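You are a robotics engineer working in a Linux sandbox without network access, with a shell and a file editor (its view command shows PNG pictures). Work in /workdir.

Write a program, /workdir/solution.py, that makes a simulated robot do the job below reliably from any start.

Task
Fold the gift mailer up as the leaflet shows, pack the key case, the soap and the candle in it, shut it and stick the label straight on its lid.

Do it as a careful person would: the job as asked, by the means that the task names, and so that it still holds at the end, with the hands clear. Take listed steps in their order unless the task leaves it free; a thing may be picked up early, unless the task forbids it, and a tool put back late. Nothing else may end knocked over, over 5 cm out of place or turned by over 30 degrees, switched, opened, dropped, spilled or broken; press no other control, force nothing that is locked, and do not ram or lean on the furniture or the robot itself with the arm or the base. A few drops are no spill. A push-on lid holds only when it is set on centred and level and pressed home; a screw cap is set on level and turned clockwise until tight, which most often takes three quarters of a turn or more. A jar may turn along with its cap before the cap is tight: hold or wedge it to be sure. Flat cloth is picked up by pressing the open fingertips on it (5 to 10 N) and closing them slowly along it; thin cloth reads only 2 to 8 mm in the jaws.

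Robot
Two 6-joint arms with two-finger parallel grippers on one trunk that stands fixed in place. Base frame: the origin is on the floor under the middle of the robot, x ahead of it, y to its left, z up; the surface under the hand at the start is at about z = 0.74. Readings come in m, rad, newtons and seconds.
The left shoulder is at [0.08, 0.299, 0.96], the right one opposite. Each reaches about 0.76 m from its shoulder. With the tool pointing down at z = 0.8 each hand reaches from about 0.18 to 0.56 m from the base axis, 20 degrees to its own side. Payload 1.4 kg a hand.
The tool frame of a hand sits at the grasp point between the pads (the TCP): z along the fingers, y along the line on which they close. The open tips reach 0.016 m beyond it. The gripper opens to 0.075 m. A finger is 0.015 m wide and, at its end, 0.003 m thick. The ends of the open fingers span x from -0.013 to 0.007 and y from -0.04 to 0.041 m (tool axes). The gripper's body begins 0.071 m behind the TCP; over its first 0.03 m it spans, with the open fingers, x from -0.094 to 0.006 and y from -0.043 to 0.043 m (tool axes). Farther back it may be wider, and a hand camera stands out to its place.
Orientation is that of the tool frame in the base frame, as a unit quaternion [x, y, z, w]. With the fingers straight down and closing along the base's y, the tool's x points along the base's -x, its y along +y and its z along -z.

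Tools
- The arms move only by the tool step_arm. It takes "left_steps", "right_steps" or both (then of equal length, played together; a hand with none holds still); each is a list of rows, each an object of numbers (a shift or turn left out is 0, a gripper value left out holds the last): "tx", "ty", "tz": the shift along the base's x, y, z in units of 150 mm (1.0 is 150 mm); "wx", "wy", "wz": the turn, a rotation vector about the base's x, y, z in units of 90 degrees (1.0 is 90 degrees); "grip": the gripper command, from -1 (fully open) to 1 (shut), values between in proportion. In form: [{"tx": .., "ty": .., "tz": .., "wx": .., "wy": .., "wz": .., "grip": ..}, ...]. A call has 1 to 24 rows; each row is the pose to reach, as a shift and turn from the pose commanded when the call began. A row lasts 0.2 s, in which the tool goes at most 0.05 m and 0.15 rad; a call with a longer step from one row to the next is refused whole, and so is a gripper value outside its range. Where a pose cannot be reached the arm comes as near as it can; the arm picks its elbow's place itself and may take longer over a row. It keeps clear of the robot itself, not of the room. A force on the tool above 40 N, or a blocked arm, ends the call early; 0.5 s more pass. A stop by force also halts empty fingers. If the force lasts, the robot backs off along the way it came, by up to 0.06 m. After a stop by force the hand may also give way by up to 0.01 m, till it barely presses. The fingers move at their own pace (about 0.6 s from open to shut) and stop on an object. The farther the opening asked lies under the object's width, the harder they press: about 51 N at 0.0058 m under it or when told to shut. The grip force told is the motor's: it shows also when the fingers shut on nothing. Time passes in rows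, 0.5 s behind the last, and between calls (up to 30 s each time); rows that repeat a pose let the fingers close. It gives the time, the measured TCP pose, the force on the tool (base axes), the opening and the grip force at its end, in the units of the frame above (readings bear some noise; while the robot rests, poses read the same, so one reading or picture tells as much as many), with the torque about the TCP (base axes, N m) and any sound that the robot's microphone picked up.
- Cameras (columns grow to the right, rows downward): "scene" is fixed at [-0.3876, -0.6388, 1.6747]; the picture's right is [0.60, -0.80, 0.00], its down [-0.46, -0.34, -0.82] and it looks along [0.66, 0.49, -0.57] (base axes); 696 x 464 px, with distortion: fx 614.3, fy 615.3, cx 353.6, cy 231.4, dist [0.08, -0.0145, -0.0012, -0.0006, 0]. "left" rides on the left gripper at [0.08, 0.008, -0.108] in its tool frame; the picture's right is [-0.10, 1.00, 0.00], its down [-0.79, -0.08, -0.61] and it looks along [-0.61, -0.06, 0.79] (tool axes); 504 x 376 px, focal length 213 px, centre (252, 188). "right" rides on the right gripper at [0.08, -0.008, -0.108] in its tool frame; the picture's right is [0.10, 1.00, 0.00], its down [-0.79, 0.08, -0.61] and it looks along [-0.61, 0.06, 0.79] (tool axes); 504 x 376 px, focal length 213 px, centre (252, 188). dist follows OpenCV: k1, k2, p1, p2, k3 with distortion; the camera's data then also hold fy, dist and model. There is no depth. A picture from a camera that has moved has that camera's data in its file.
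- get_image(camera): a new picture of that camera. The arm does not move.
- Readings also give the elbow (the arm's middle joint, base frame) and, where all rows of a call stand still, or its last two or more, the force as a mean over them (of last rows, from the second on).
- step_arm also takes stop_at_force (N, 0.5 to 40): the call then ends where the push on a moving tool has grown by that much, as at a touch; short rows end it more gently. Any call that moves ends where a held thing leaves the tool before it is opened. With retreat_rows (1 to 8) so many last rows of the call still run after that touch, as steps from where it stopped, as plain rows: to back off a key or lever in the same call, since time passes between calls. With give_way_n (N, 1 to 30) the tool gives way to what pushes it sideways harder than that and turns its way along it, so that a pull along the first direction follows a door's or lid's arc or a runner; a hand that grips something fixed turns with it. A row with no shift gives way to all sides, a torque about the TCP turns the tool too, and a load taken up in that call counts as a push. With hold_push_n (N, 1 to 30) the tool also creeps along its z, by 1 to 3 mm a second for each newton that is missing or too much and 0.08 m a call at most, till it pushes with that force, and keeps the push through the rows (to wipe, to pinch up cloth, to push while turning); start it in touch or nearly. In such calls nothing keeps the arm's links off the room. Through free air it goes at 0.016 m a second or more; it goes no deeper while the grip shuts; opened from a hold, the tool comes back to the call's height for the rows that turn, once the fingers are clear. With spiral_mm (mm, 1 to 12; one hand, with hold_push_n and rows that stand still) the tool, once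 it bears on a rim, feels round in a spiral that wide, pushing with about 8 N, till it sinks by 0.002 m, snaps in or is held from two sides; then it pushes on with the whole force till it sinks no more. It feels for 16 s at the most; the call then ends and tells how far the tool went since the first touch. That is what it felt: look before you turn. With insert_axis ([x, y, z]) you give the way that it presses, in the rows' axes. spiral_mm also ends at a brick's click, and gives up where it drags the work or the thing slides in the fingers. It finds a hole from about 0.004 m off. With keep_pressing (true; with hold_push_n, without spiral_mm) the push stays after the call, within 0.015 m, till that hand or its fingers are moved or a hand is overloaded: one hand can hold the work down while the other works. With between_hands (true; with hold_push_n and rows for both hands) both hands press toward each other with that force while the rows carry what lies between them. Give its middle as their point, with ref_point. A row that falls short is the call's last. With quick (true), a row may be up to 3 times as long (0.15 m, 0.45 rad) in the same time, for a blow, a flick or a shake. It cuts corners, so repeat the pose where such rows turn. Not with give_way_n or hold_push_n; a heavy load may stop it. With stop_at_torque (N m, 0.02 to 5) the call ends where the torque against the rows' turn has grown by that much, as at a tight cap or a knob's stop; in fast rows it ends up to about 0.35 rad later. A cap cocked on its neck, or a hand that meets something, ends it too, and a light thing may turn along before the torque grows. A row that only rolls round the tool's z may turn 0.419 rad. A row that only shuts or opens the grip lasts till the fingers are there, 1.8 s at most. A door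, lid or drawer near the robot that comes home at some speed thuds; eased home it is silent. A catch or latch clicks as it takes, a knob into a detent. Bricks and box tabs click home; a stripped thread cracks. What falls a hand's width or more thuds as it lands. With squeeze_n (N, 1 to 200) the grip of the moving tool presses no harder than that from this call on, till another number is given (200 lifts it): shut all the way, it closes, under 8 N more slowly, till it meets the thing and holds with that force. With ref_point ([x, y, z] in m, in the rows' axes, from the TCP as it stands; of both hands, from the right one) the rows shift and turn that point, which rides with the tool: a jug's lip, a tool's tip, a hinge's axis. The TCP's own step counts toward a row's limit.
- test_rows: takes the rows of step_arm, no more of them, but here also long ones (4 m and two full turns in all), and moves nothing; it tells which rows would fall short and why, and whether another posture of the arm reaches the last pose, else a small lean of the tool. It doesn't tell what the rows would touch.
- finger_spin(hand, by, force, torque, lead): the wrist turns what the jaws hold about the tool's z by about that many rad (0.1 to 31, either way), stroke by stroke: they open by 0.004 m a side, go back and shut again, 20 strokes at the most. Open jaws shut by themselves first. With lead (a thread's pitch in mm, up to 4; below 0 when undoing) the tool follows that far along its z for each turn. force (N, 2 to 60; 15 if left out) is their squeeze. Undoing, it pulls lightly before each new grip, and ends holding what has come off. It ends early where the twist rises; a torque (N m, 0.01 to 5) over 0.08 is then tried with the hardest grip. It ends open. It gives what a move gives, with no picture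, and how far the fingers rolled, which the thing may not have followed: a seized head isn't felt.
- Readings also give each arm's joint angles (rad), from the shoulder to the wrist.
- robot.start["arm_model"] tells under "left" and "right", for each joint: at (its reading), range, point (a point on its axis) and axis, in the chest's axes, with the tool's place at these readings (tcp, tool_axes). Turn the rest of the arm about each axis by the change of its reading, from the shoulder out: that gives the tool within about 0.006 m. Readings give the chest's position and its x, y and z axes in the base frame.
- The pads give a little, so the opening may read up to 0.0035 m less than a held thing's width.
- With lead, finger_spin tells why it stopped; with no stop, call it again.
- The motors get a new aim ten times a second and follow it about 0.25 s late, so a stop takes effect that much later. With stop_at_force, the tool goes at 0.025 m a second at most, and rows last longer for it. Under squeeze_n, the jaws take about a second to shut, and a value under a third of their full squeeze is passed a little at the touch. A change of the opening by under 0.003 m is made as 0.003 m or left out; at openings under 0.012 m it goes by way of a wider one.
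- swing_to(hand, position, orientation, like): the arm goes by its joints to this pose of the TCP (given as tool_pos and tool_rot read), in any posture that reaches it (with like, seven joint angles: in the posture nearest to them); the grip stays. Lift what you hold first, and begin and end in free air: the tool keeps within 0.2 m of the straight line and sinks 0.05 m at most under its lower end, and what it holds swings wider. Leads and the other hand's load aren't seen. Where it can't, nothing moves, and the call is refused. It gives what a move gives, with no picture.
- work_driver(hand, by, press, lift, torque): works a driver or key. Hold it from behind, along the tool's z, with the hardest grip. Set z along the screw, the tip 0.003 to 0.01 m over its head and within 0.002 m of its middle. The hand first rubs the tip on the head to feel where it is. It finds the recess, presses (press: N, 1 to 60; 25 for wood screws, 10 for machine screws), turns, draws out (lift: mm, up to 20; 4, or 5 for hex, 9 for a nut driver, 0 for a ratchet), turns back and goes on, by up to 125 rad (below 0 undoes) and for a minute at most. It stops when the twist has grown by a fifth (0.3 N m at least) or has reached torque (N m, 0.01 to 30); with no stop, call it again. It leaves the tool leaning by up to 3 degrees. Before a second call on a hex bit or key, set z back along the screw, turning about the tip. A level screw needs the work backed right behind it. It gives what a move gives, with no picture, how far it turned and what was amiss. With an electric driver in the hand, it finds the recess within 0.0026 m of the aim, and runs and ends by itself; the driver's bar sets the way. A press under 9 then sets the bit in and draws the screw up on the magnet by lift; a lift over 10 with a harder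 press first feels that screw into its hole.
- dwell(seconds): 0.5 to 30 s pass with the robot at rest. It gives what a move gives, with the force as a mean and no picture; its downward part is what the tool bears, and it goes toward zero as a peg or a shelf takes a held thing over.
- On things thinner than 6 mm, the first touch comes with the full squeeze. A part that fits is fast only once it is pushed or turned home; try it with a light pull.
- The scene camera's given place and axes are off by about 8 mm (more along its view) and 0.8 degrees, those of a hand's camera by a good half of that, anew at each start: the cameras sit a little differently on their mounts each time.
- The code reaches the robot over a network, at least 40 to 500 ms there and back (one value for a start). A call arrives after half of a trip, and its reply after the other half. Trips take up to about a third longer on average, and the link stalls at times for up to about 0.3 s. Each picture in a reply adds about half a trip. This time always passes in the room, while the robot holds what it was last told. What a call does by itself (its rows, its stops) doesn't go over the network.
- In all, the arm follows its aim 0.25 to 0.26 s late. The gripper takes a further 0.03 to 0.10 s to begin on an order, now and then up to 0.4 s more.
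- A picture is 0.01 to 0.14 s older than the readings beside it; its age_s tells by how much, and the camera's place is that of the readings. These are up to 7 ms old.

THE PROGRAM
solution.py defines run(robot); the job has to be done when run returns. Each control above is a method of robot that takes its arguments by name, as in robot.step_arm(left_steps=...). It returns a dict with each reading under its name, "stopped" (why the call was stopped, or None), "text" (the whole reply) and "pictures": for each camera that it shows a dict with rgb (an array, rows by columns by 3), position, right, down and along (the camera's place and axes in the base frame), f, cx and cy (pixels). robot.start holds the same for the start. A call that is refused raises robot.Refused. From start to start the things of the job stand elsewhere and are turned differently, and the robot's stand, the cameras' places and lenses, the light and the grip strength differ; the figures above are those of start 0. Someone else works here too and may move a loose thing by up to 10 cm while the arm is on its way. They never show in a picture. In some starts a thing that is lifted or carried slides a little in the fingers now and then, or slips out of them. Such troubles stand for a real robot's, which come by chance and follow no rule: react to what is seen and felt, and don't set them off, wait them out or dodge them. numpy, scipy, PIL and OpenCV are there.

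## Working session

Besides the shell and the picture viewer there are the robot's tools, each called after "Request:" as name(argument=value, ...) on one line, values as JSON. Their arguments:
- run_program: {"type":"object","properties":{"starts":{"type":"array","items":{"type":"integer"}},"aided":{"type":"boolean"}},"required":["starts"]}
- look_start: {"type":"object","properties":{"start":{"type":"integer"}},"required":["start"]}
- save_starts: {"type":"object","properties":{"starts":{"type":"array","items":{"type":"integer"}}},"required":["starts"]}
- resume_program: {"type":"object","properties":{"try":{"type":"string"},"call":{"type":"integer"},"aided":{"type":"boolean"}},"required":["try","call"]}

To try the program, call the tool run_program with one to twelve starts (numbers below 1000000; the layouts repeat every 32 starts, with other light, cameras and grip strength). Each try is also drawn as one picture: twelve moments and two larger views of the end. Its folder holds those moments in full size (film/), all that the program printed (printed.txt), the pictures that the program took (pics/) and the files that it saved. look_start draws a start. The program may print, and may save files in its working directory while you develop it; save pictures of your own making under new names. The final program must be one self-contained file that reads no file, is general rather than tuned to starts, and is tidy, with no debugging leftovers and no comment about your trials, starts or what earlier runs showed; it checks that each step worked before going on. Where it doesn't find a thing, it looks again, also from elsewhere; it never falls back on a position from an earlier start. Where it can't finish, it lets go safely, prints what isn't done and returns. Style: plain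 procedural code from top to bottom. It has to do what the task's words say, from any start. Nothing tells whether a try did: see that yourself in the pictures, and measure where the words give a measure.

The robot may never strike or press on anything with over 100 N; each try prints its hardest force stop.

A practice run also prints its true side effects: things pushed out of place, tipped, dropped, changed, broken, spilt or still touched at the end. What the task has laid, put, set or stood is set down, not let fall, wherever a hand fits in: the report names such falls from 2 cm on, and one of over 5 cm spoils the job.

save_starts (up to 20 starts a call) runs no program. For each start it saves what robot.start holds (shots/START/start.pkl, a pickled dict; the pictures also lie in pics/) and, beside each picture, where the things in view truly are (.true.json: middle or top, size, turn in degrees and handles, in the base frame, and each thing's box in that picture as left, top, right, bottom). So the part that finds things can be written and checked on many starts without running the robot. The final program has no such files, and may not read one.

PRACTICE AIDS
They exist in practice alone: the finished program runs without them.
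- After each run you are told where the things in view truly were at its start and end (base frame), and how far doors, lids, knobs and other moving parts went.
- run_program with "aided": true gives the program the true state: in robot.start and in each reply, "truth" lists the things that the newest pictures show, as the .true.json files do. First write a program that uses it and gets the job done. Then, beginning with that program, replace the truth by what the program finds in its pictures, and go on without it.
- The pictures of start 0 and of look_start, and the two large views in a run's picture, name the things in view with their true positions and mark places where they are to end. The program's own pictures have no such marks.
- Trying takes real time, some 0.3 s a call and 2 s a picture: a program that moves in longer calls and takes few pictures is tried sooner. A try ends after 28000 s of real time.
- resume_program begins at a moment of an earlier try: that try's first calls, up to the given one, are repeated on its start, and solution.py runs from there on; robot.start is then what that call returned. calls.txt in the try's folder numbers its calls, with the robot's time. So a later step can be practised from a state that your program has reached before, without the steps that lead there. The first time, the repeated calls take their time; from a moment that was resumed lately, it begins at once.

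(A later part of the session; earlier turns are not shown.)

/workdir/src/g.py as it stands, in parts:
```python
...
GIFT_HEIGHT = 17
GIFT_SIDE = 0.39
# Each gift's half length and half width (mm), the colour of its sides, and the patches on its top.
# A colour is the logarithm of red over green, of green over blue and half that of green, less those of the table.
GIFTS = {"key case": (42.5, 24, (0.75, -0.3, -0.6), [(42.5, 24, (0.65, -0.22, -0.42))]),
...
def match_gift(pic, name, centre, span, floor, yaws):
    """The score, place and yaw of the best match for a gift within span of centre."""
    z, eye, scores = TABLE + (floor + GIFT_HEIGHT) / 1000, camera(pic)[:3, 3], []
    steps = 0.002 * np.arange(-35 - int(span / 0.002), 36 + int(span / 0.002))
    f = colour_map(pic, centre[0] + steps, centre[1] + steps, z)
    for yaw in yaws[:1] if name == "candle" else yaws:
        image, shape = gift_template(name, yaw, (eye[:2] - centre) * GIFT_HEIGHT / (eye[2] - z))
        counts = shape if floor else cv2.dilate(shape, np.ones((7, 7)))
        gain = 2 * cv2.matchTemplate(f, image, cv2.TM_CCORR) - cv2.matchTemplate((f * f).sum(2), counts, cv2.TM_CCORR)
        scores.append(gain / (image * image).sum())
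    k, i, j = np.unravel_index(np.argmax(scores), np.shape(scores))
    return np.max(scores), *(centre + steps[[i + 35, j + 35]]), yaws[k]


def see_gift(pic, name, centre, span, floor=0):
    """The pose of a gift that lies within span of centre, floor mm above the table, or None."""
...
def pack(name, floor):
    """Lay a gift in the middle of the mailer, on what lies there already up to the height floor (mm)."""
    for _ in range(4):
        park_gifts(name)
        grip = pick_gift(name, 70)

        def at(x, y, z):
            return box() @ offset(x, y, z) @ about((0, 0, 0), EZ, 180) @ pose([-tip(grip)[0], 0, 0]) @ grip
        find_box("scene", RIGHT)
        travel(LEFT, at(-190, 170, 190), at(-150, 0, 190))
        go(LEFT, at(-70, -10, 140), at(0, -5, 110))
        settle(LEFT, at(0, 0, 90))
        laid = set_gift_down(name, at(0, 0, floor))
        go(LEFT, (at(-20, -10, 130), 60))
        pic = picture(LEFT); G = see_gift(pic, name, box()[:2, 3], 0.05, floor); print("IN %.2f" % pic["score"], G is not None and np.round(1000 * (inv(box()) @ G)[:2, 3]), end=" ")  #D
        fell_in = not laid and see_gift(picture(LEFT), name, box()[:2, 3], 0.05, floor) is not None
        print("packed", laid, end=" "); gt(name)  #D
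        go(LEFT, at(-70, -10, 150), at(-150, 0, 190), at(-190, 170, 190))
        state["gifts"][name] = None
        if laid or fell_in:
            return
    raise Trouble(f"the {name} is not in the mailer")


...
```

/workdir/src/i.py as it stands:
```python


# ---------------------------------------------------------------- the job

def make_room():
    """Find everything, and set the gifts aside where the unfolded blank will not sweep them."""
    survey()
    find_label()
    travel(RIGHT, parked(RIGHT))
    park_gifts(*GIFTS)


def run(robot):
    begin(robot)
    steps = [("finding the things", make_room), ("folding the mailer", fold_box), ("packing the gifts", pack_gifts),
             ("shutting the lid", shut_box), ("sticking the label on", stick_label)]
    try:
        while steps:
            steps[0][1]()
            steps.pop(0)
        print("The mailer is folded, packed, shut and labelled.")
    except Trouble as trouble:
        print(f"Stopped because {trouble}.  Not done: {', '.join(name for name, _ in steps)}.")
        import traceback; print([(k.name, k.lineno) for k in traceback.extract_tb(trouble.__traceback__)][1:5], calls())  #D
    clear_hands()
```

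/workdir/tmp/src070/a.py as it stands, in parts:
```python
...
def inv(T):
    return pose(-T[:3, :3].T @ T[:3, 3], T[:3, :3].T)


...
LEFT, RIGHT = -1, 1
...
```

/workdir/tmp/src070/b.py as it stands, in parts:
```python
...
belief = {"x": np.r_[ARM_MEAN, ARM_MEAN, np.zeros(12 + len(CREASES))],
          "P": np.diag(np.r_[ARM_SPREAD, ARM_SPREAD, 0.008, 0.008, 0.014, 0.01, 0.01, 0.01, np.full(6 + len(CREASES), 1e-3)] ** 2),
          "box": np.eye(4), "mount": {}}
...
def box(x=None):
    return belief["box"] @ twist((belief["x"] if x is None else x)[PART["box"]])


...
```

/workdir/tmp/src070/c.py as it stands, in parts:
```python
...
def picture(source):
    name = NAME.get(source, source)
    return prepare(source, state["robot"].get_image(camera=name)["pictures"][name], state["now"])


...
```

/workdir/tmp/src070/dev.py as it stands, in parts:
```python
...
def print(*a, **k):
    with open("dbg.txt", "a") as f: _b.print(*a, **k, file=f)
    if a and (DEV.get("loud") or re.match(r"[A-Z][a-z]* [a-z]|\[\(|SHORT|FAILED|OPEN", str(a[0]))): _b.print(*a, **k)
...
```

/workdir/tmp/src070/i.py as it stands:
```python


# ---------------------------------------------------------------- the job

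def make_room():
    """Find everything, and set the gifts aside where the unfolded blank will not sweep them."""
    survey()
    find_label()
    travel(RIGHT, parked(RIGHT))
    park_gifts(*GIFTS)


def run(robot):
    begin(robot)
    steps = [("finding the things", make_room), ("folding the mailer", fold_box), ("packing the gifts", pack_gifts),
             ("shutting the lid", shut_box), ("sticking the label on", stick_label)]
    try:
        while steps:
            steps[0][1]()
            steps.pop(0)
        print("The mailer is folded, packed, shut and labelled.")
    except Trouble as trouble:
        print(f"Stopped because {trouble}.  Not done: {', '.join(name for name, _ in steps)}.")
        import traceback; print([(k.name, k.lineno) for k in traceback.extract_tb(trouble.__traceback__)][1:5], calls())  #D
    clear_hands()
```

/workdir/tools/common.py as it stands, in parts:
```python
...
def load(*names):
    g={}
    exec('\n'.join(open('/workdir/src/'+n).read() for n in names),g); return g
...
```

```bash
cd /workdir && cat > tmp/e1.py <<'EOF'
import sys
sys.path.insert(0,'tools'); from sub import sub
sub('g.py','''GIFT_SIDE = 0.39
''','''GIFT_SIDE = 0.39
SHADE_IN_BOX = 0.15
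''')
sub('g.py','''        counts = shape if floor else''','''        image[..., 2] -= SHADE_IN_BOX * shape * (floor > 0)
        counts = shape if floor else''')
sub('g.py','''        pic = picture(LEFT); G = see_gift(pic, name, box()[:2, 3], 0.05, floor); print("IN %.2f" % pic["score"], G is not None and np.round(1000 * (inv(box()) @ G)[:2, 3]), end=" ")  #D
''','')
EOF
python3 tmp/e1.py; cat > tmp/s20.py <<'EOF'
import sys,glob; sys.path.insert(0,'/workdir/tools')
from common import *
import builtins
g=load('a.py','b.py','c.py','d.py','g.py','dev.py');globals().update({k:v for k,v in g.items() if not k.startswith('__')});print=builtins.print
DATA=pickle.load(open('/workdir/tmp/inbox.pkl','rb'))
for name,b,pics in DATA:
    belief.update(b)
    if len(pics)==4: pics=[pics[0],pics[2],pics[3]]
    s=name+' '
    for gname,k,fl in (('key case',0,3),('soap',1,20),('candle',2,37),('soap',0,20),('candle',1,37)):
        G=see_gift(pics[k],gname,box()[:2,3],0.05,fl)
        s+='%.2f '%pics[k]['score']
    print(s)
EOF
python3 tmp/s20.py; cat src/d.py
```

```text
204 0.79 0.54 0.50 0.02 -0.01 
205 0.75 0.56 0.60 0.03 0.02 
206 0.81 0.56 0.55 0.00 0.10 
207 0.76 0.54 0.61 0.01 0.13 
208 0.77 0.56 0.64 0.02 0.16 
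209 0.74 0.54 0.46 0.00 -0.01 
210 0.81 0.54 0.59 0.00 0.12 
211 0.72 0.52 0.67 0.01 0.11 
212 0.79 0.50 0.55 0.01 0.06 
213 0.75 0.57 0.67 0.02 0.12 
214 0.76 0.63 0.63 0.02 0.07 
215 0.76 0.50 0.63 0.03 0.01 

# ---------------------------------------------------------------- finding the blank

def pointing(at, toward, lean, spin):
    """A hand with its tips at a place in the room, pointing down but for a lean toward an azimuth."""
    sn, cs = sincos(toward)
    R = rot([sn, -cs, 0], lean) @ rot(EZ, spin) @ frame(-EZ, -EX)
    return pose(np.array(at) - R @ TIP, R)


def parked(s):
    return pointing([0.22, -0.45 * s, 0.98], 0, 0, -20 * s)


def clear_hands():
    """Set down what the hands still hold, let go and draw them back."""
    for s in sorted(NAME, key=lambda s: s in state["holders"]):
        try:
            holds = state["jaws"][s] == 0 and opening(s) > 1
            if holds and -s not in state["holders"]:
                feel_down(s, 1000 * (tip(where(s))[2] - TABLE) - 10)
            if holds:
                set_jaws(s, opening(s) + 16, squeeze_n=200)
            if holds or tip(where(s))[2] < TABLE + 0.14:
                go(s, backed(aimed(s), 45), raised(backed(aimed(s), 45), 100))
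            travel(s, parked(s))
        except Trouble as trouble:
            print(f"The {NAME[s]} hand could not be drawn back: {trouble}.")


def expect_flat(spread=0.3):
    for name in CREASES:
        expect_bend(name, 0, spread)


def fit_blank(pic):
    start, share = match_blank([pic], box()[:2, 3], 0.06, yaw_of(box()) + np.arange(-10, 11, 2))
    return share > 0.1 and fit_box(pic, start) > 0


def find_blank(*sources):
    """Look at the flat blank, wherever it may have got to.  True if it lies where it was believed to."""
    before, pics = box(), [picture(source) for source in sources]
    expect_box(match_blank(pics, before[:2, 3], 0.15, yaw_of(before) + np.arange(-120, 121, 3))[0], 5, 2)
    expect_flat()
    if not any([fit_box(pic) for pic in pics]):
        raise Trouble("the blank is not to be seen")
    return (np.array(distance(before, box())) < (0.012, 0.06)).all()


def leaflet_foot(pics):
    """How far ahead the wood of the table gives way to the white of the leaflet."""
    xs, votes = np.arange(0.84, 0.55, -0.004), 0
    for pic in pics:
        r, g, b = np.log(cv2.GaussianBlur(pic["rgb"].astype(np.float32), (0, 0), 1) + 4).transpose(2, 0, 1)
        wood = (r - b > 0.25) & (r - g > 0.05) & (r - g < 0.4)
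        warmth, light = (r - b) / np.median((r - b)[wood]), (r > np.median(r[wood]) - 0.5) & (r - b > -0.2)
        votes += np.nansum(top_view(pic, light * np.where(warmth < 0.6, 1.0, -1.0), xs, np.arange(-0.15, 0.08, 0.005), TABLE), 1)
    return xs[np.cumsum(votes).argmax()]


def table_edge(pic):
    """How far ahead the table begins: its top is lighter than the floor under it."""
    xs, light = np.arange(0.15, 0.36, 0.002), np.log(cv2.GaussianBlur(pic["rgb"][..., 1].astype(np.float32), (0, 0), 0.7) + 4)
    seen = top_view(pic, light, xs, np.arange(0.2, 0.65, 0.004), TABLE)
    return xs[np.argmax(abs(np.ma.median(np.ma.masked_invalid(seen[4:] - seen[:-4]), 1)))] + 0.012


def survey():
    """Find the blank, the leaflet and the table's edge, and learn the errors of both arms by looking at the blank from several sides."""
    pics = {s: [prepare(s, state["now"]["pictures"][word], state["now"])] for s, word in NAME.items()}
    move({s: [parked(s)] for s in NAME})
    views = [picture("scene")]
    for s in NAME:
        for x, y, z, toward, lean, spin in ((0.4, 0.06, 0.89, 30, 15, 30), (0.38, 0.05, 0.82, 90, 35, -20), (0.4, 0.03, 0.83, 40, 25, 100)):
            go(s, pointing((x, 0.02 - s * y, z), s * toward, lean, s * spin))
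            pics[s].append(picture(s))
        go(s, parked(s))
        if not fit_mount(s, pics[s]):
            print(f"The {NAME[s]} camera's mount could not be checked.")
        views += pics[s][1:]
    expect_box(match_blank(views, (0.42, 0.03), 0.25, np.arange(0, 360, 4))[0], 20, 2.5)
    expect_flat()
    fits = [fit_blank(pic) for pic in views]
    if not any(fits[1:4]) or not any(fits[4:]):
        raise Trouble("the blank is not to be seen")
    state["leaflet"], state["edge"] = leaflet_foot(views[1:]), table_edge(picture(LEFT))
    print(sum(fits), "leaflet %.3f edge %.3f" % (state["leaflet"], state["edge"]), end=" "); align(); tell("survey")  #D


# ---------------------------------------------------------------- turning the blank on the table

# Here places on the table and on the blank are complex numbers, and a blank's pose is its middle and its heading.
# One fingertip pins the blank at a pivot, while another pushes it round by a place on its rim, which has an inward normal.
PIVOTS = np.array([-85j, 0, 80j, 160j, 240j] + [x * s + y * 1j for s in NAME for x, y in (
    (65, 0), (130, 0), (200, 0), (105, -80), (105, 85), (105, 175))]) / 1000
PUSHED, INWARD = np.array([((x * s + y * 1j) / 1000, nx * s + ny * 1j) for s in NAME for x, y, nx, ny in (
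    (198, -47, 0, 1), (198, 47, 0, -1), (155, -52, 0, 1), (155, 52, 0, -1), (132, -85, -1, 0), (132, 85, -1, 0), (60, -120, 0, 1),
    (129, 157, -0.79, 0.61), (137, 180, -1, 0), (115, 201, -0.33, -0.94), (72, 245, -1, 0), (35, 283, 0, -1))]).T
CORNERS = RIM[RIM[:, 5] > 0][::6, :2] @ (1, 1j)
COLUMN = 0.09


def spot(T):
    return T[0, 3] + 1j * T[1, 3]


def heading(T):
    return np.exp(1j * np.radians(yaw_of(T)))


def feeder_edge():
    """How far to the left the label feeder reaches."""
    return apply(state["label"], [(-0.06, -0.033, 0), (-0.06, 0.097, 0), (0.06, -0.033, 0)])[:, 1].max()


def feeder_gap(places):
    """How far places are from the label feeder."""
    F = state["label"] @ offset(0, 26, 0)
    local = (places - spot(F)) / heading(F)
    return np.hypot(np.maximum(0, abs(local.real) - 0.06), np.maximum(0, abs(local.imag) - 0.071))


def free_room(middle, facing):
    """How far a blank in these poses stays from the feeder, the leaflet, the gifts and the robot, and its middle from the table's edge."""
    rim = middle[..., None] + facing[..., None] * CORNERS
    gaps = np.min([feeder_gap(rim), state["leaflet"] - rim.real, GIFT_SIDE - rim.imag, abs(rim) - COLUMN], (0, -1))
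    return np.minimum(gaps, (middle + 0.06j * facing).real - state["edge"] - 0.045)


def finger_lean(s, tips, stance, way, z=0):
    """The direction from a shoulder to its fingertips, and the lean (degrees) with which they reach there and trail along a way.

    The stance is the turn of the hand's camera away from the side of its shoulder.
    """
    out = tips - (0.06 - 0.3j * s)
    reach, out = abs(out) + max(0, z - 50) / 2500 - 0.035 * abs(stance.imag), out / abs(out)
    return out, out * (np.interp(reach, (0.45, 0.59), (0, 29)) + 14j * stance.imag - 10 * np.maximum(0, (way / out).real)) - 6 * way


def footprint(s, tips, stance, way):
    """Places under a hand's camera, body, wrist and arm, and the room that it has to work on the table there."""
    out, lean = (v[..., None] for v in finger_lean(s, tips, stance, way))
    places = (tips[..., None] + out * (-0.08 * stance, 0.075 * stance, 0.045 * stance, -0.08, -0.19, -0.3)
              - lean * np.radians((0.124, 0.058, 0.18, 0.2, 0.1, 0)))
    return places, np.min([0.58 - abs(tips - (0.06 - 0.3j * s)), tips.real - state["edge"] - 0.005, 0.12 - tips.imag * s,
                           places[..., :3].real.min(-1) - 0.205, feeder_gap(places[..., :2]).min(-1) - 0.055], 0)


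def strokes(middle, facing, spare):
    """Each push that is possible with so much room to spare, as hand, stance, pivot, place on the rim, normal, angle,
    and the pose that it gives."""
    found, least = [], min(0.018 + spare, free_room(np.array(middle), np.array(facing)) - 0.001)
    for sense in (1, -1):
        angles = sense * np.radians(np.arange(0, 101, 5))
        turn, pivots = np.exp(1j * angles), (middle + facing * PIVOTS)[:, None]
        middles = pivots + turn * (middle - pivots)
        lever = PUSHED - PIVOTS[:, None]
        free = free_room(middles, facing * turn) > least
        p, c = np.nonzero(((1j * sense * lever / INWARD).real > 0.55 * abs(lever)) & (abs(lever) > 0.14)
                          & ~np.isin(PUSHED, state["slipped"][-3:]) & free[:, :3].all(1)[:, None])
        tips = pivots[p] + turn * facing * (lever[p, c] - 0.01 * INWARD[c])[:, None]
        ways = turn * facing * INWARD[c][:, None]
        for s in NAME:
            (pin, pin_room), out = footprint(-s, pivots[p], 1, 0), finger_lean(s, tips, 1, 0)[0]
            for stance in (1, 1j, -1j):
                pusher, room = footprint(s, tips, stance, ways)
                room = np.minimum(np.minimum(room, pin_room), abs(pusher[..., None] - pin[..., None, :]).min((-1, -2)) - 0.148)
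                # The sloping side of a fingertip would ride up on the card, and far out it cannot trail in a push away from the shoulder.
                outward = np.interp(abs(tips - spot(pose(foot(s)))), (0.37, 0.45), (1.1, 0.4))
                grips = ((ways / out / stance).real < 0.3) & ((ways / out).real < outward)
                i, k = np.nonzero(np.logical_and.accumulate(free[p] & grips & (room > spare), 1)[:, 2:])
                found.append([s + 0 * i, stance + 0 * i, PIVOTS[p[i]], PUSHED[c[i]], INWARD[c[i]], angles[k + 2],
                              middles[p[i], k + 2], facing * turn[k + 2]])
    return np.hstack(found).T


def off_goal(middle, facing, margin):
    """How far a blank is from the poses in which its left flap can be taken, in about the number of pushes that it needs."""
    flap = middle + facing * (-0.22 + 0.022j)
    ahead = np.max([abs(middle.real - 0.36) - 0.065, abs(flap.real - 0.405) - 0.075, state["edge"] + 0.025 - flap.real], 0)
    aside = np.maximum(abs(middle.imag) - 0.125, abs(middle - spot(pose(foot(RIGHT)))) - 0.535)
    return sum(np.maximum(0, miss + margin) for miss in ((abs(np.angle(1j * facing, True)) - 15) / 70, ahead / 0.15, aside / 0.15))


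def next_stroke(spare=0.01):
    """The first push of a short series that brings the blank to its goal, if need be with less room to spare."""
    queue, seen = [(0, 0, 0, spot(box()), heading(box()), None)], set()
    while queue and len(seen) < 5000:
        _, _, count, middle, facing, first = heapq.heappop(queue)
        options = strokes(middle, facing, spare if count else spare - 0.01)
        middles, facings = options[:, 6:].T
        left = off_goal(middles, facings, 0.1)
        if (left == 0).any():
            return first if count else options[np.argmin(100 * left + off_goal(middles, facings, 0.2) + 0.02 * abs(options[:, 5]))]
        for i in np.argsort(left):
            cell = round(middles[i].real / 0.02), round(middles[i].imag / 0.04), round(np.angle(facings[i]) / 0.17)
            if cell not in seen:
                seen.add(cell)
                heapq.heappush(queue, (count + 1.6 * left[i], len(seen), count + 1, middles[i], facings[i], first if count else options[i]))
    if spare < 0:
        raise Trouble("there is no room to turn the blank")
    return next_stroke(spare - 0.008)


def fingertip(s, place, z, stance=1, way=0):
    out, lean = finger_lean(s, place, stance, way, z)
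    return pointing((place.real, place.imag, TABLE + z / 1000), np.angle(lean, True), abs(lean), np.angle(out * stance, True))


def push_round(s, stance, pivot, pushed, inward, angle):
    """Make one push.  False if the blank did not follow it."""
    def pin(z):
        return fingertip(-s, spot(box()) + heading(box()) * pivot, z)

    def pusher(z, share=0, gap=0):
        turn = np.exp(1j * share * (angle + 0.03 * np.sign(angle)))
        place = spot(box()) + heading(box()) * (pivot + turn * (pushed - gap * inward - pivot))
        return fingertip(s, place, z, stance, heading(box()) * turn * inward)
    travel(s, pusher(110, 0, 0.012), pusher(60, 0, 0.012), jaws=0)
    travel(-s, pin(110), pin(60), jaws=0)
    if not find_blank("scene", s, -s):
        overlook()
        return True
    move({-s: [pin(12), pin(-3)], s: [pusher(12, 0, 0.012), pusher(0, 0, 0.012)]}, step=12)
    go(s, *[pusher(0, share) for share in np.linspace(0, 1, 2 + int(abs(angle) / 0.15))], step=4, hold_push_n=1)
    print("lag%.0f" % (1000 * np.linalg.norm(tip(where(s)) - tip(pusher(0, 1)))), end=" ")  #D
    expected = about(1000 * tip(pin(0)), EZ, np.degrees(angle)) @ box()
    expect_box(expected, 10, 5)
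    lift_apart()
    overlook()
    print("miss %.0f %.0f" % (1000 * distance(expected, box())[0], np.sign(angle) * wrap(yaw_of(box()) - yaw_of(expected))))  #D
    return abs(wrap(yaw_of(box()) - yaw_of(expected))) < 0.6 * abs(np.degrees(angle))


def lift_apart():
    """Lift both hands from where they have got to, and away from each other."""
    above = {s: offset(0, -20 * s, 70) @ where(s) for s in NAME}
    move({s: [offset(0, -2 * s, 10) @ where(s), above[s]] for s in NAME}, step=15)
    for s in NAME:
        resync(s, above[s])


def overlook():
    """Raise both hands and find the blank anew."""
    move({s: [raised(aimed(s), max(0, 120 - 1000 * (tip(aimed(s))[2] - TABLE))), fingertip(s, 0.43 - 0.27j * s, 190)] for s in NAME})
    find_blank("scene", LEFT, RIGHT)
    print("is %.2f %.2f %.0f" % (*box()[:2, 3], yaw_of(box())), end=" ")  #D


def turn_blank():
    """Bring the blank to lie in front of the robot, with its lid away from it."""
    overlook()
    for _ in range(20):
        if off_goal(spot(box()), heading(box()), 0) == 0:
            return
        s, stance, pivot, pushed, inward, angle, *_ = next_stroke()
        print("LR"[int(s.real > 0)], round(np.angle(stance, True)), "%.0f,%.0f" % (1000 * pushed.real, 1000 * pushed.imag), round(np.degrees(angle.real)), end=": ")  #D
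        try:
            if push_round(int(s.real), stance, pivot, pushed, inward, angle.real):
                continue
        except Trouble as trouble:
            print(f"A push was given up: {trouble}.")
            lift_apart()
            overlook()
        state["slipped"].append(pushed)
    raise Trouble("the blank could not be turned")


# ---------------------------------------------------------------- folding the back and front walls

def away(s):
    """A place beside the mailer from which a hand's camera sees all of it."""
    return on_table(min(box()[0, 3], 0.39), box()[1, 3], -90) @ hand(s, (230, -20, 200), -90, 10, -10)


def holding(s, name):
    """The hand's pose in the flat coordinates of the panel that it holds."""
    return inv(panel(name)) @ where(s)


def expect_held(s, name, grip, mm, deg, lying=False, **angles):
    """Believe that the mailer hangs in a hand by this panel, with creases at these (angle, spread)."""
    for crease, (angle, spread) in angles.items():
        expect_bend(crease.replace("_", " "), angle, spread)
    expect_box(where(s) @ inv(grip) @ inv(panel_poses(bends())[name]), mm, deg, lying)
    in_jaws(s, name)


def take_flap(s):
    """Pin the blank, flick the end of a side flap up with a fingertip, get under it and grip it.  True if that worked."""
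    def pin(z):
        return box() @ hand(-s, (0, 18, z), -60, 20, -15)

    def edge(x, z, tilt=22, lean=0):
        return box() @ hand(s, (x, 22, z), -90, lean, -tilt, (1, -12, 16))
    move({-s: [(pin(40), 0)], s: [(edge(240, 60), 24)]})
    if not find_blank("scene", -s, s):
        return False
    go(-s, pin(-1), step=10)
    look(s)
    go(s, edge(237, 12), edge(237, 0), step=10)
    go(s, edge(221, 0), step=1, hold_push_n=1)
    go(s, edge(221, 7), edge(239, 7), edge(237, 0), step=3)
    go(s, edge(222, 0), step=1, hold_push_n=1)
    go(s, edge(221, 20), edge(216, 32, 45, 10), edge(203, 38, 56, 20), step=4)
    resync(s, edge(203, 38, 56, 20))
    go(s, (box() @ hand(s, (200.5, 22, 38.8), -90, 20, -56), 0))
    gripped = grip_card(s)
    print("flap", opening(s), end=" ")  #D
    go(-s, pin(30), pin(130))
    return gripped


WALL_GRIP = hand(RIGHT, (50, -99.5, 1.4), 0, 42, 90)


def hand_over():
    """Tip the blank up by its left flap, and take its front wall with the right hand."""
    flap_grip, flat = hand(LEFT, (208, 22, 1.4), -90, 20, -90), on_table(min(0.37, state["leaflet"] - 0.31), 0.04, -75)
    B = flat @ about((55, 283, 0), -EX, 45) @ about((55, 0, 0), EY, 10)
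    travel(RIGHT, parked(RIGHT))
    go(LEFT, between(box(), flat, 0.6) @ inv(box()) @ aimed(LEFT), B @ flap_grip, step=20)
    expect_flat(2)
    expect_held(LEFT, "left inner", flap_grip, 8, 4, left_outer=(0, 5), left_top=(0, 4), left_inner=(0, 4))
    travel(RIGHT, *[backed(B @ WALL_GRIP @ offset(0, 15, 0), mm) for mm in (90, 55)], jaws=75)
    for _ in range(3):
        look("scene", RIGHT)
        tell("lifted")  #D
        G = panel("front") @ WALL_GRIP
        go(RIGHT, backed(G, 45), G)
        settle(RIGHT, G)
        if grip_card(RIGHT):
            print("wall", opening(RIGHT), end=" ")  #D
            set_jaws(LEFT, 30)
            go(LEFT, backed(aimed(LEFT), 50))
            expect_flat(2)
            expect_held(RIGHT, "front", WALL_GRIP, 4, 3, left_outer=(0, 5), left_top=(0, 4), left_inner=(0, 4))
            look("scene", LEFT)
            tell("handed")  #D
            return
        set_jaws(RIGHT, 75)
        go(RIGHT, backed(G, 55))
        expect_box(box(), 12, 5, False)
    raise Trouble("the front wall could not be gripped")


def crease_back_wall():
    """With the front wall in one hand and a wing of the lid in the other, shut the blank like a book."""
    grip, wing_grip = holding(RIGHT, "front"), hand(LEFT, (85, 182, 1.3), -90, -22, -90)
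    B = raised(on_table(0.41, -0.01, -55.5), 211) @ about((0, 0, 0), EY, 19) @ about((0, 0, 0), -EX, 19)
    travel(LEFT, parked(LEFT), jaws=60)
    go(RIGHT, B @ WALL_GRIP)
    expect_held(RIGHT, "front", grip, 3, 1.5, front=(0, 3), back=(0, 2), lid=(0, 2))
    travel(LEFT, backed(B @ wing_grip, 85), backed(B @ wing_grip, 70))
    look("scene")
    tell("book")  #D
    for _ in range(3):
        G = panel("left wing") @ wing_grip
        go(LEFT, backed(G, 65), G)
        settle(LEFT, G)
        if grip_card(LEFT):
            print("wing", opening(LEFT), end=" ")  #D
            break
        set_jaws(LEFT, 75)
        go(LEFT, backed(G, 70))
        expect_held(RIGHT, "front", grip, 8, 4)
        look("scene", LEFT)
    else:
        raise Trouble("the lid's wing could not be gripped")
    grip, G = holding(RIGHT, "front"), holding(LEFT, "left wing")

    def shut(deg, beyond=0, lid=0):
        return where(RIGHT) @ inv(grip) @ bend("back", deg) @ bend("lid", lid) @ offset(0, 0, beyond) @ G
    go(LEFT, *[shut(deg, 10) for deg in range(22, 133, 22)], step=12)
    farther = offset(65, 27, 22)
    move({s: [farther @ aimed(s)] for s in NAME}, step=12)
    ajar = {LEFT: [shut(145, 0, -15)], RIGHT: [aimed(RIGHT)]}
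    go(LEFT, shut(150, 10), shut(168, 10), step=12)
    for _ in range(3):
        go(RIGHT, pose(tip(where(LEFT)) - tip(shut(168, 10))) @ aimed(RIGHT))
    ang("front", "back", "lid")  #D
    wait(14)
    move(ajar, step=12)
    move({s: [inv(farther) @ aimed(s)] for s in NAME}, step=12)
    go(LEFT, shut(125, 0, -35), shut(110, 0, -48), shut(100, 0, -20), step=12)
    set_jaws(LEFT, 50)
    go(LEFT, backed(aimed(LEFT), 75))
    expect_held(RIGHT, "front", grip, 3, 2, front=(0, 5), back=(86, 6), lid=(-14, 6), left_wing=(0, 3),
                left_back_ear=(-30, 12), right_back_ear=(-30, 12))
    look("scene", RIGHT)
    tell("creased")  #D
    travel(LEFT, parked(LEFT))


def take_blank():
    """Pick the blank up and crease its back wall, which leaves its front wall in the right hand."""
    for _ in range(6):
        turn_blank()
        try:
            if take_flap(LEFT):
                hand_over()
                crease_back_wall()
                return
        except Trouble as trouble:
            print(f"The blank is taken anew: {trouble}.")
        clear_hands()
        expect_box(box(), 20, 10)
    raise Trouble("the blank could not be picked up")


def lay_down(B):
    """Set the blank down by its front wall, which bends that wall upright."""
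    grip = state["grip"] = holding(RIGHT, "front")

    def at(pitch, front, z=0):
        return raised(B, z) @ about((0, 51.5, 0), -EX, pitch) @ bend("front", front) @ grip
    go(RIGHT, at(50, 0, 60))
    go(RIGHT, at(50, 0, 5), at(35, 25), at(20, 55), at(0, 90, 9), step=12, turn=5)
    feel_down(RIGHT, 18)
    expect_held(RIGHT, "front", grip, 6, 3, True, front=(87, 3), back=(bends()["back"], 4))
    travel(LEFT, away(LEFT))
    look("scene", LEFT)
    tell("laid")  #D
```

```bash
cd /workdir && cat > tmp/e2.py <<'EOF'
import sys
sys.path.insert(0,'tools'); from sub import sub
sub('i.py','''    except Trouble as trouble:
        print(f"Stopped because {trouble}.''','''    except Exception as trouble:
        print(f"Stopped because {trouble}.''')
EOF
python3 tmp/e2.py; tools/b.sh; python3 tools/dry.py 0 5 2>&1 | tail -5; tools/final.sh; cat src/e.py src/f.py
```

```text
built
1074 -1 slack 0.02  [0] 1 | go(LEFT, between(box(), flat, 0.6) @ inv(box()) @ aimed(LEFT), B @ fla
1077 1 slack 0.02 wrist x=0.207 [0] 1 | travel(RIGHT, *[backed(B @ WALL_GRIP @ offset(0, 15, 0), mm) for mm in
1917 hands 19.00 f-/tip+ [0, 5] 2 | go(RIGHT, at(3, 0, 0, 12), at(3, 0, 45, 12), step=2)
1919 hands 24.00 rail/f- [5] 1 | travel(RIGHT, away(RIGHT))
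dry done
unused top ['_']
lines 1922 longest 140 >140: 0 prints 9 blank3 0


# ---------------------------------------------------------------- folding the ears and the side walls

def shifted(T, x, y, z):
    """A pose moved by so many mm along the mailer's axes."""
    return pose(box()[:3, :3] @ (x, y, z) / 1000) @ T


def front_grip(s):
    return hand(s, (50, -51.5, 49), 0, 42, 0)


def expect_standing(s, mm=4, deg=2):
    """The mailer lies on the table, with its front wall in this hand."""
    expect_held(s, "front", state["grip"], mm, deg, True)


def inspect(s):
    """Look at the mailer from its side.  Gives the hand's picture."""
    travel(s, away(s))
    look("scene")
    pic = picture(s)
    fit_box(pic)
    return pic


def nudge_back_wall(s):
    """Push the standing lid forward from behind, so that the back wall comes to rest as upright as its crease lets it."""
    def at(x, y, z):
        return box() @ hand(s, (x, y - bends()["lid"], z), -160, -33, -20)
    go(s, at(175, 45, 110), at(175, 128, 118), at(108, 128, 118), at(108, 75, 125))
    go(s, at(108, 44, 125), at(108, 68, 125), step=8)
    go(s, at(175, 65, 150))


def fold_ear(s, e, loose):
    """Push the front (e = -1) or back (e = 1) ear round until it lies on its wall, from where it springs back to a right angle."""
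    B = box()

    def push(deg, r=None, up=0):
        (sn, cs), r = sincos(deg), r or 35 + (e > 0) * np.interp(deg, (-10, 40, 80, 110), (0, 6, 5, 0))
        x, y, edge = 85 + r * cs + 3 * sn, e * (51.5 - r * sn + 3 * cs), (4, 0, 15)
        if e < 0:
            return B @ hand(s, (x, y, 37 + up), -160, *(np.interp(deg, (80, 150), v) for v in ((-36, -41), (-26, 7))), edge)
        # The back wall gives way: start low on its ear, and follow the wall as it leans back.
        at = x, y, np.interp(deg, (20, 80), (15, 35)) + up
        first, last = hand(s, at, -90, -4, -50, edge), hand(s, at, -160, -22, np.interp(deg, (100, 170), (-48, -53)), edge)
        wall = about((0, 51.5, 0), -EX, np.interp(deg, (60, 170), (2, 22 if loose else 7)))
        return B @ wall @ between(first, last, np.clip((deg - 20) / 80, 0, 1))
    travel(s, push(5, 85, 45 if e < 0 else 25), jaws=0)
    go(s, push(-20, 72, 5), push(-32 - 8 * e, 52), *[push(deg) for deg in range(-20 - 10 * (e + 1), 181, 20)], step=10)
    ang(NAME[s] + (" back ear" if e > 0 else " front ear"))  #D
    wait(2)
    go(s, *[push(deg, 35) for deg in (150, 120, 100)], shifted(push(100, 35), 70 * s, 0, 15), step=15)


def ear_stands(pic, name):
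    """Whether the brown cut edge on top of an ear shows between teal faces, at about a right angle to its wall."""
    rim = RIM[(RIM_PANEL == list(PANELS).index(name)) & (abs(RIM[:, :2]) > (0.095, 0.103)).all(1)]
    ridges = []
    for deg in range(84, 126, 2):
        T = panel(PANELS[name][0]) @ bend(name, deg)
        uv, normals = across(pic, camera(pic), apply(T, np.c_[rim[:, :2], np.full(len(rim), CARD / 2)]), rim[:, 2:4] @ T[:3, :2].T)
        before, edge, beyond = (sample(pic["teal"], uv + k * normals, 0) for k in (-2.5, 0, 2.5))
        ridges.append(np.mean(np.minimum(before, beyond) - edge))
    print("%.0f@%d" % (100 * max(ridges), 84 + 2 * np.argmax(ridges)), end=" ")  #D
    return max(ridges) > 0.025


def fold_ears(s, loose):
    """Fold both ears of a side in.  The back wall is loose until the first side is finished."""
    ears = {-1: NAME[s] + " front ear", 1: NAME[s] + " back ear"}
    unfolded = list(ears)
    for _ in range(4):
        for e in unfolded:
            fold_ear(s, e, loose)
            expect_bend(ears[e], 96, 3)
        if loose:
            nudge_back_wall(s)
            expect_bend("back", 88, 6)
        expect_standing(-s)
        pic = inspect(s)
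        unfolded = [e for e in ears if not ear_stands(pic, ears[e])]
        tell("ears")  #D
        if not unfolded and bends()["back"] > 82:
            return
    raise Trouble(f"the {NAME[s]} ears do not stand in" if unfolded else "the back wall does not stand upright")


def press_top(s, middle):
    """Press the inner edge of a double wall's top down, which seats its tab fully and wedges the ears."""
    T = box() @ hand(s, (middle - 2, -5, 77), -90, 35)
    travel(s, raised(T, 22))
    go(s, (raised(T, 18), 0), T)
    settle(s, T)
    feel_down(s, 18, 12)
    go(s, raised(T, 25))


def shows_card(pic, places):
    uv = project(pic, camera(pic), apply(box(), np.array(places) / 1000))
    return np.mean(sample(pic["teal"], uv, 0) > 0.12) > 0.4


def wall_stands(pic, s):
    """Whether the table shows right beside a side wall, where that would hang if it had sprung open."""
    return not shows_card(pic, [(s * x, y, 45) for x in (118, 123, 128) for y in (-30, -15, 0, 15, 30)])


def roll_side(s, loose):
    """Raise a side flap, roll it over the ears between the open fingers, pinch it and press its tab home."""
    B = box()
    word = NAME[s]  #D

    def jaws(x, z, tilt, lean, gap, y=-2):
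        return B @ hand(s, (x, y, z), -90, lean, -tilt, (1, -gap / 2, 16)), gap

    def lifted(y, z, front):
        return B @ offset(0, y, z) @ bend("front", front if loose else max(min(front, 89), 86)) @ state["grip"]
    # The mailer is lifted level, lest its lid drag a loose back wall over backward.
    move({s: [jaws(275, 170, 30, 15, 0), jaws(275, 150, 35, 15, 0, 20), jaws(265, 85, 45, 15, 0, 45)],
          -s: [lifted(30, 4, 65), lifted(50, 12, 43), lifted(60, 110, 40)]})
    go(s, jaws(203, 82, 48, 15, 0, 45), step=20)
    move({s: [jaws(200, 40, 50, 22, 0, 40), jaws(192, 56, 50, 26, 0, 22), jaws(184, 72, 50, 30, 0)],
          -s: [lifted(50, 12, 43), lifted(30, 4, 65), lifted(0, 4, 93)]}, step=10, turn=3)
    settle(-s, lifted(0, 4, 93))
    feel_down(-s, 9)
    go(s, jaws(150, 92, 50, 30, 0), jaws(160, 55, 50, 32, 55), step=12)
    go(s, jaws(140, 42, 50, 35, 60), jaws(115, 44, 50, 35, 60), jaws(91, 50, 50, 35, 60), step=8)
    ang(word + " outer", word + " top", word + " inner", "front", "back")  #D
    go(s, jaws(91, 48, 35, 40, 60), jaws(91, 48, 5, 40, 60), step=10, turn=4)
    state["heard"] = ""
    go(s, jaws(90, 42, 0, 42, 45, 5), jaws(90, 32, 0, 40, 40, 15), jaws(90, 22, 0, 36, 32, 22), step=5)
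    go(s, *[jaws(90, 17, 0, 35, gap, 22) for gap in (28, 24, 20, 16, 13)], step=2)
    for squeeze in (7, 7.9, 7.9, 12):
        # Only a light pinch lets the fingers drag the inner wall down past the ears.
        go(s, jaws(85, 17, 0, 35, 0, 22), squeeze_n=squeeze)
        print("P%.1f/%.0f" % (opening(s), state["now"][word + "_grip_force"]), end="")  #D
        middle = abs(1000 * apply(inv(B), tip(where(s)))[0])
        for z in range(13, -12, -3):
            if "click" in state["heard"] or force(s)[2] > 18 or opening(s) > 10.5:
                break
            go(s, jaws(85, z, 0, 35, 0, 22), step=2)
        ang(word + " top", "front", "back"); print("%.0fN" % force(s)[2], end=" ")  #D
        if "click" in state["heard"]:
            break
        if opening(s) > 10.5:
            set_jaws(s, 0, squeeze_n=25)
        go(s, jaws(92, 17, 0, 35, 14, 22), squeeze_n=200)
    go(s, jaws(101, 18, -6, 35, 28, 22), squeeze_n=200)
    feel_down(s, 24, 15)
    ang(word + " top"); print("%.0fN" % force(s)[2], end=" ")  #D
    go(s, jaws(99, 22, 0, 35, 28, 22), jaws(99, 90, 0, 45, 28, 0))
    if "click" not in state["heard"]:
        press_top(s, middle)
        ang(word + " top")  #D


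def take_front(s):
    """Grip the standing front wall from above."""
    for _ in range(3):
        G = panel("front") @ inv(bend("front", 90)) @ front_grip(s)
        travel(s, raised(backed(G, 60), 110), backed(G, 60), jaws=26)
        go(s, backed(G, 35), G)
        settle(s, G)
        if grip_card(s):
            in_jaws(s, "front")
            state["grip"] = holding(s, "front")
            return
        let_go(s)
        travel(s, away(s))
        find_box("scene", s)
    raise Trouble("the front wall could not be gripped")


def let_go(s):
    set_jaws(s, 22)
    clear = backed(aimed(s), 60)
    go(s, backed(aimed(s), 45), raised(clear, max(0, 224 - 1000 * (tip(clear)[2] - TABLE))))


def find_dropped(s):
    """Find the mailer after it has slipped out of this hand."""
    expect_box(pose(tip(where(s)) - tip(panel("front") @ state["grip"])) @ box(), 8, 4)
    let_go(s)
    for k in NAME:
        travel(k, away(k))
    if find_box(LEFT, RIGHT) < 0.7:
        raise Trouble("the mailer has fallen over")
    tell("found")  #D


def slide(s, B):
    """Move the mailer to B by its front wall, which stays in this hand."""
    for _ in range(3):
        if s not in state["holders"]:
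            take_front(s)
        H = B @ inv(box()) @ aimed(s)
        try:
            go(s, raised(aimed(s), 3), raised(H, 3), H, step=15, turn=4)
            expect_standing(s)
            inspect(-s)
            tell("slid")  #D
            return
        except Dropped:
            find_dropped(s)
    raise Trouble("the mailer keeps slipping out of the fingers")


def fold_side(s, loose):
    """Fold the ears and the double wall of one side, while the other hand holds the front wall."""
    B, word = box(), NAME[s]
    fold_ears(s, loose)
    for _ in range(4):
        try:
            roll_side(s, loose)
            for part, deg, spread in (("outer", 89.7, 0.4), ("top", 90, 1), ("inner", 90, 1), ("front ear", 90, 1), ("back ear", 90, 1)):
                expect_bend(f"{word} {part}", deg, spread)
            expect_standing(-s)
            if wall_stands(inspect(s), s) and "click" in state["heard"]:
                tell("rolled")  #D
                return
            tell("OPEN")  #D
            for part, deg in (("outer", 45), ("top", 40), ("inner", 60)):
                expect_bend(f"{word} {part}", deg, 15)
            expect_standing(-s)
            inspect(s)
        except Dropped:
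            go(s, shifted(aimed(s), 70 * s, 0, 0), shifted(aimed(s), 80 * s, 0, 70))
            expect_bend(word + " outer", bends()[word + " outer"], 10)
            find_dropped(-s)
            slide(-s, B)
        if loose:
            nudge_back_wall(s)
    raise Trouble(f"the {word} wall springs open")


def fold_box():
    take_blank()
    y = max(-0.02, feeder_edge() + 0.255)
    lay_down(on_table(0.387, y, -92 + 70 * y))
    mark("laid")  #D
    fold_side(LEFT, True)
    mark("rolled")  #D
    take_front(LEFT)
    let_go(RIGHT)
    travel(RIGHT, parked(RIGHT))
    slide(LEFT, on_table(0.38, max(0.04, feeder_edge() + 0.325), -86))
    fold_side(RIGHT, False)
    mark("rolled2")  #D


# ---------------------------------------------------------------- shutting

def standing_lid():
    """The mailer's frame, tipped with the lid so that the lid stands upright in it."""
    return panel("lid") @ inv(panel_poses({"back": 90})["lid"])


def wing_jaws(s, L, x, y, gap, z=126):
    """The hand beside the lid, with the tip of its front finger at x, y."""
    return L @ hand(s, (x, y, z), 180, -55, 0, (1, -gap / 2 - 1, 16)), gap


def fold_wing(s):
    """Push a wing forward and round with the front finger, then pinch it flat on the lid."""
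    for _ in range(3):
        L = standing_lid()

        def push(deg):
            # The lid gives way: start low and far out on the wing.
            (sn, cs), r = sincos(deg), np.interp(deg, (0, 45, 80, 115), (49, 55, 51, 42))
            return wing_jaws(s, L, 77.5 + r * cs + 4 * sn, 51.5 - r * sn + 4 * cs, 58, np.interp(deg, (70, 130), (114, 126)))
        travel(s, wing_jaws(s, L, 180, 78, 58, 170)[0], jaws=58)
        go(s, wing_jaws(s, L, 160, 78, 58, 138), wing_jaws(s, L, 126, 78, 58, 114), wing_jaws(s, L, 126, 64, 58, 114))
        go(s, *map(push, (0, 20, 40, 60, 80, 105, 130)), step=8)
        go(s, wing_jaws(s, L, 48, 43, 10), step=4)
        go(s, wing_jaws(s, L, 48, 48, 0), squeeze_n=25)
        ang(NAME[s] + " wing", "lid", "back"); print(opening(s), end=" ")  #D
        if 3.8 < opening(s) < 9:
            return
        leave_wing(s)
        expect_bend(NAME[s] + " wing", 30, 15)
        expect_bend("lid", bends()["lid"] + 4, 6)
        expect_box(box(), 5, 3)
        inspect(s)
    raise Trouble(f"the {NAME[s]} wing could not be folded")


def leave_wing(s):
    L = standing_lid()
    go(s, wing_jaws(s, L, 48, 20, 45), wing_jaws(s, L, 90, 5, 60), wing_jaws(s, L, 150, 20, 60, 145), step=12, squeeze_n=200)
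    expect_bend(NAME[s] + " wing", 100, 5)


def lid_point(lid, tuck, name, flat_y):
    """A place (mm) on the outside of the lid or its flap, half way along them, when they are bent so."""
    return 1000 * apply(panel_poses({"back": bends()["back"], "lid": lid, "tuck": tuck})[name], (0, flat_y / 1000, -0.001))


def vee(s, B, lid, tuck=120, wide=0):
    """The hand with its front fingertip on the flap and its rear one on the lid, or so many mm off it."""
    front, pitch = lid_point(lid, tuck, "tuck", 267), max(0, 0.6 * (lid - 30))
    gap = min(75, wide + 44 / sincos(lid - pitch)[1])
    return B @ about(front, EX, pitch) @ hand(s, front + (5, 0, 2), 0, 30, 0, (1, gap / 2, 16)), gap


def bend_flap(s):
    """Bend the lid's flap over with the front finger, while the other hand holds the lid by its wing."""
    B, held, lid = box(), where(-s), bends()["lid"]
    set_jaws(-s, 0, squeeze_n=200)
    go(s, shifted(aimed(s), 30 * s, 0, 50))
    travel(s, shifted(vee(s, B, lid, 0, 20)[0], 150 * s, 28, 5), jaws=64)
    go(s, shifted(vee(s, B, lid, 0, 20)[0], 0, 28, 0), vee(s, B, lid, 0, 20))
    for tuck, yields in ((15, 3), (30, 5), (45, 6), (60, 6), (75, 5), (90, 4), (105, 2), (120, 0)):
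        steer({s: vee(s, B, lid + yields, tuck, 20), -s: (held, 0)})
    steer({s: vee(s, B, lid), -s: (held, 0)})
    ang("back", "lid", "tuck")  #D
    leave_wing(-s)


def shut_lid(s):
    """Steer the flap in between the fingertips and press the lid down, with a finger of the other hand behind the mailer."""
    B = box()

    def press(lid, gap=75):
        return B @ hand(s, lid_point(lid, 0, "lid", 175) + (5, 0, 2), 0, 30, 0, (1, -gap / 2, 16)), gap
    stop = B @ hand(-s, (35, 53, 25), -90, -8, -50, (6, 0, 16))
    travel(-s, shifted(stop, -110 * s, 25, 70), jaws=0)
    go(-s, shifted(stop, -50 * s, 25, 15), shifted(stop, 0, 20, 0), stop)
    for lid in (10, 20, 30, 40, 48, 55, 60, 64):
        steer({s: vee(s, B, lid, min(120, 174 - lid))})
        if lid in (40, 55, 64): ang("lid", "tuck", "left wing", "right wing")  #D
        if np.linalg.norm(force(s)) > 25:
            raise Trouble("the lid jams")
    for lid, gap in ((69, 56), (76, 75)):
        steer({s: press(lid, gap)})
        ang("lid", "tuck")  #D
    for lid in (84, 92, 97):
        go(s, press(lid), step=5, turn=4)
        if np.linalg.norm(force(s)) > 22:
            break
    ang("lid", "tuck")  #D
    wait(5)
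    go(s, raised(aimed(s), 70))
    go(-s, shifted(stop, 0, 20, 0), shifted(stop, -50 * s, 25, 15), shifted(stop, -90 * s, 25, 110))


def lid_gapes(pic, s):
    """Whether card shows above the mailer's far side, where the table is to be seen over a shut lid."""
    return any(shows_card(pic, [(-90 * s, half * y, z) for y in (10, 20, 30, 40) for z in (78, 84)]) for half in (-1, 1))


def check_shut():
    """Look at the lid and the side walls from both sides."""
    for name, deg, spread in (("front", 89.5, 0.5), ("back", 90.5, 0.7), ("lid", 90.5, 0.7), ("tuck", 90, 1),
                              ("left wing", 103, 1), ("right wing", 103, 1)):
        expect_bend(name, deg, spread)
    move({s: [(away(s), 75)] for s in NAME})
    pics = {s: picture(s) for s in NAME}
    find_box(LEFT, RIGHT)
    tell("shut"); mark("shut")  #D
    if any(lid_gapes(pics[s], s) for s in NAME):
        raise Trouble("the lid has sprung open")
    if not all(wall_stands(pics[s], s) for s in NAME):
        raise Trouble("a side wall has sprung open")


def shut_box():
    find_box("scene", RIGHT)
    y = max(0.02, feeder_edge() + 0.25)
    slide(LEFT, on_table(max(0.34, state["edge"] + 0.04), y, -90 + 130 * y))
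    fold_wing(RIGHT)
    let_go(LEFT)
    expect_box(box(), 6, 4)
    expect_bend("lid", bends()["lid"], 4)
    expect_bend("right wing", 172, 1)
    in_jaws(RIGHT, "lid")
    inspect(LEFT)
    tell("pinched")  #D
    fold_wing(LEFT)
    wait(8)
    leave_wing(LEFT)
    mark("wings")  #D
    bend_flap(LEFT)
    shut_lid(LEFT)
    check_shut()
```

```bash
cd /workdir && cp solution.py tmp/solution071.py && rm -rf tmp/src071 && cp -r src tmp/src071 && grep -c '#D' solution.py; grep -n "open(\|pickle\|truth" solution.py | head
```

```text
0
```

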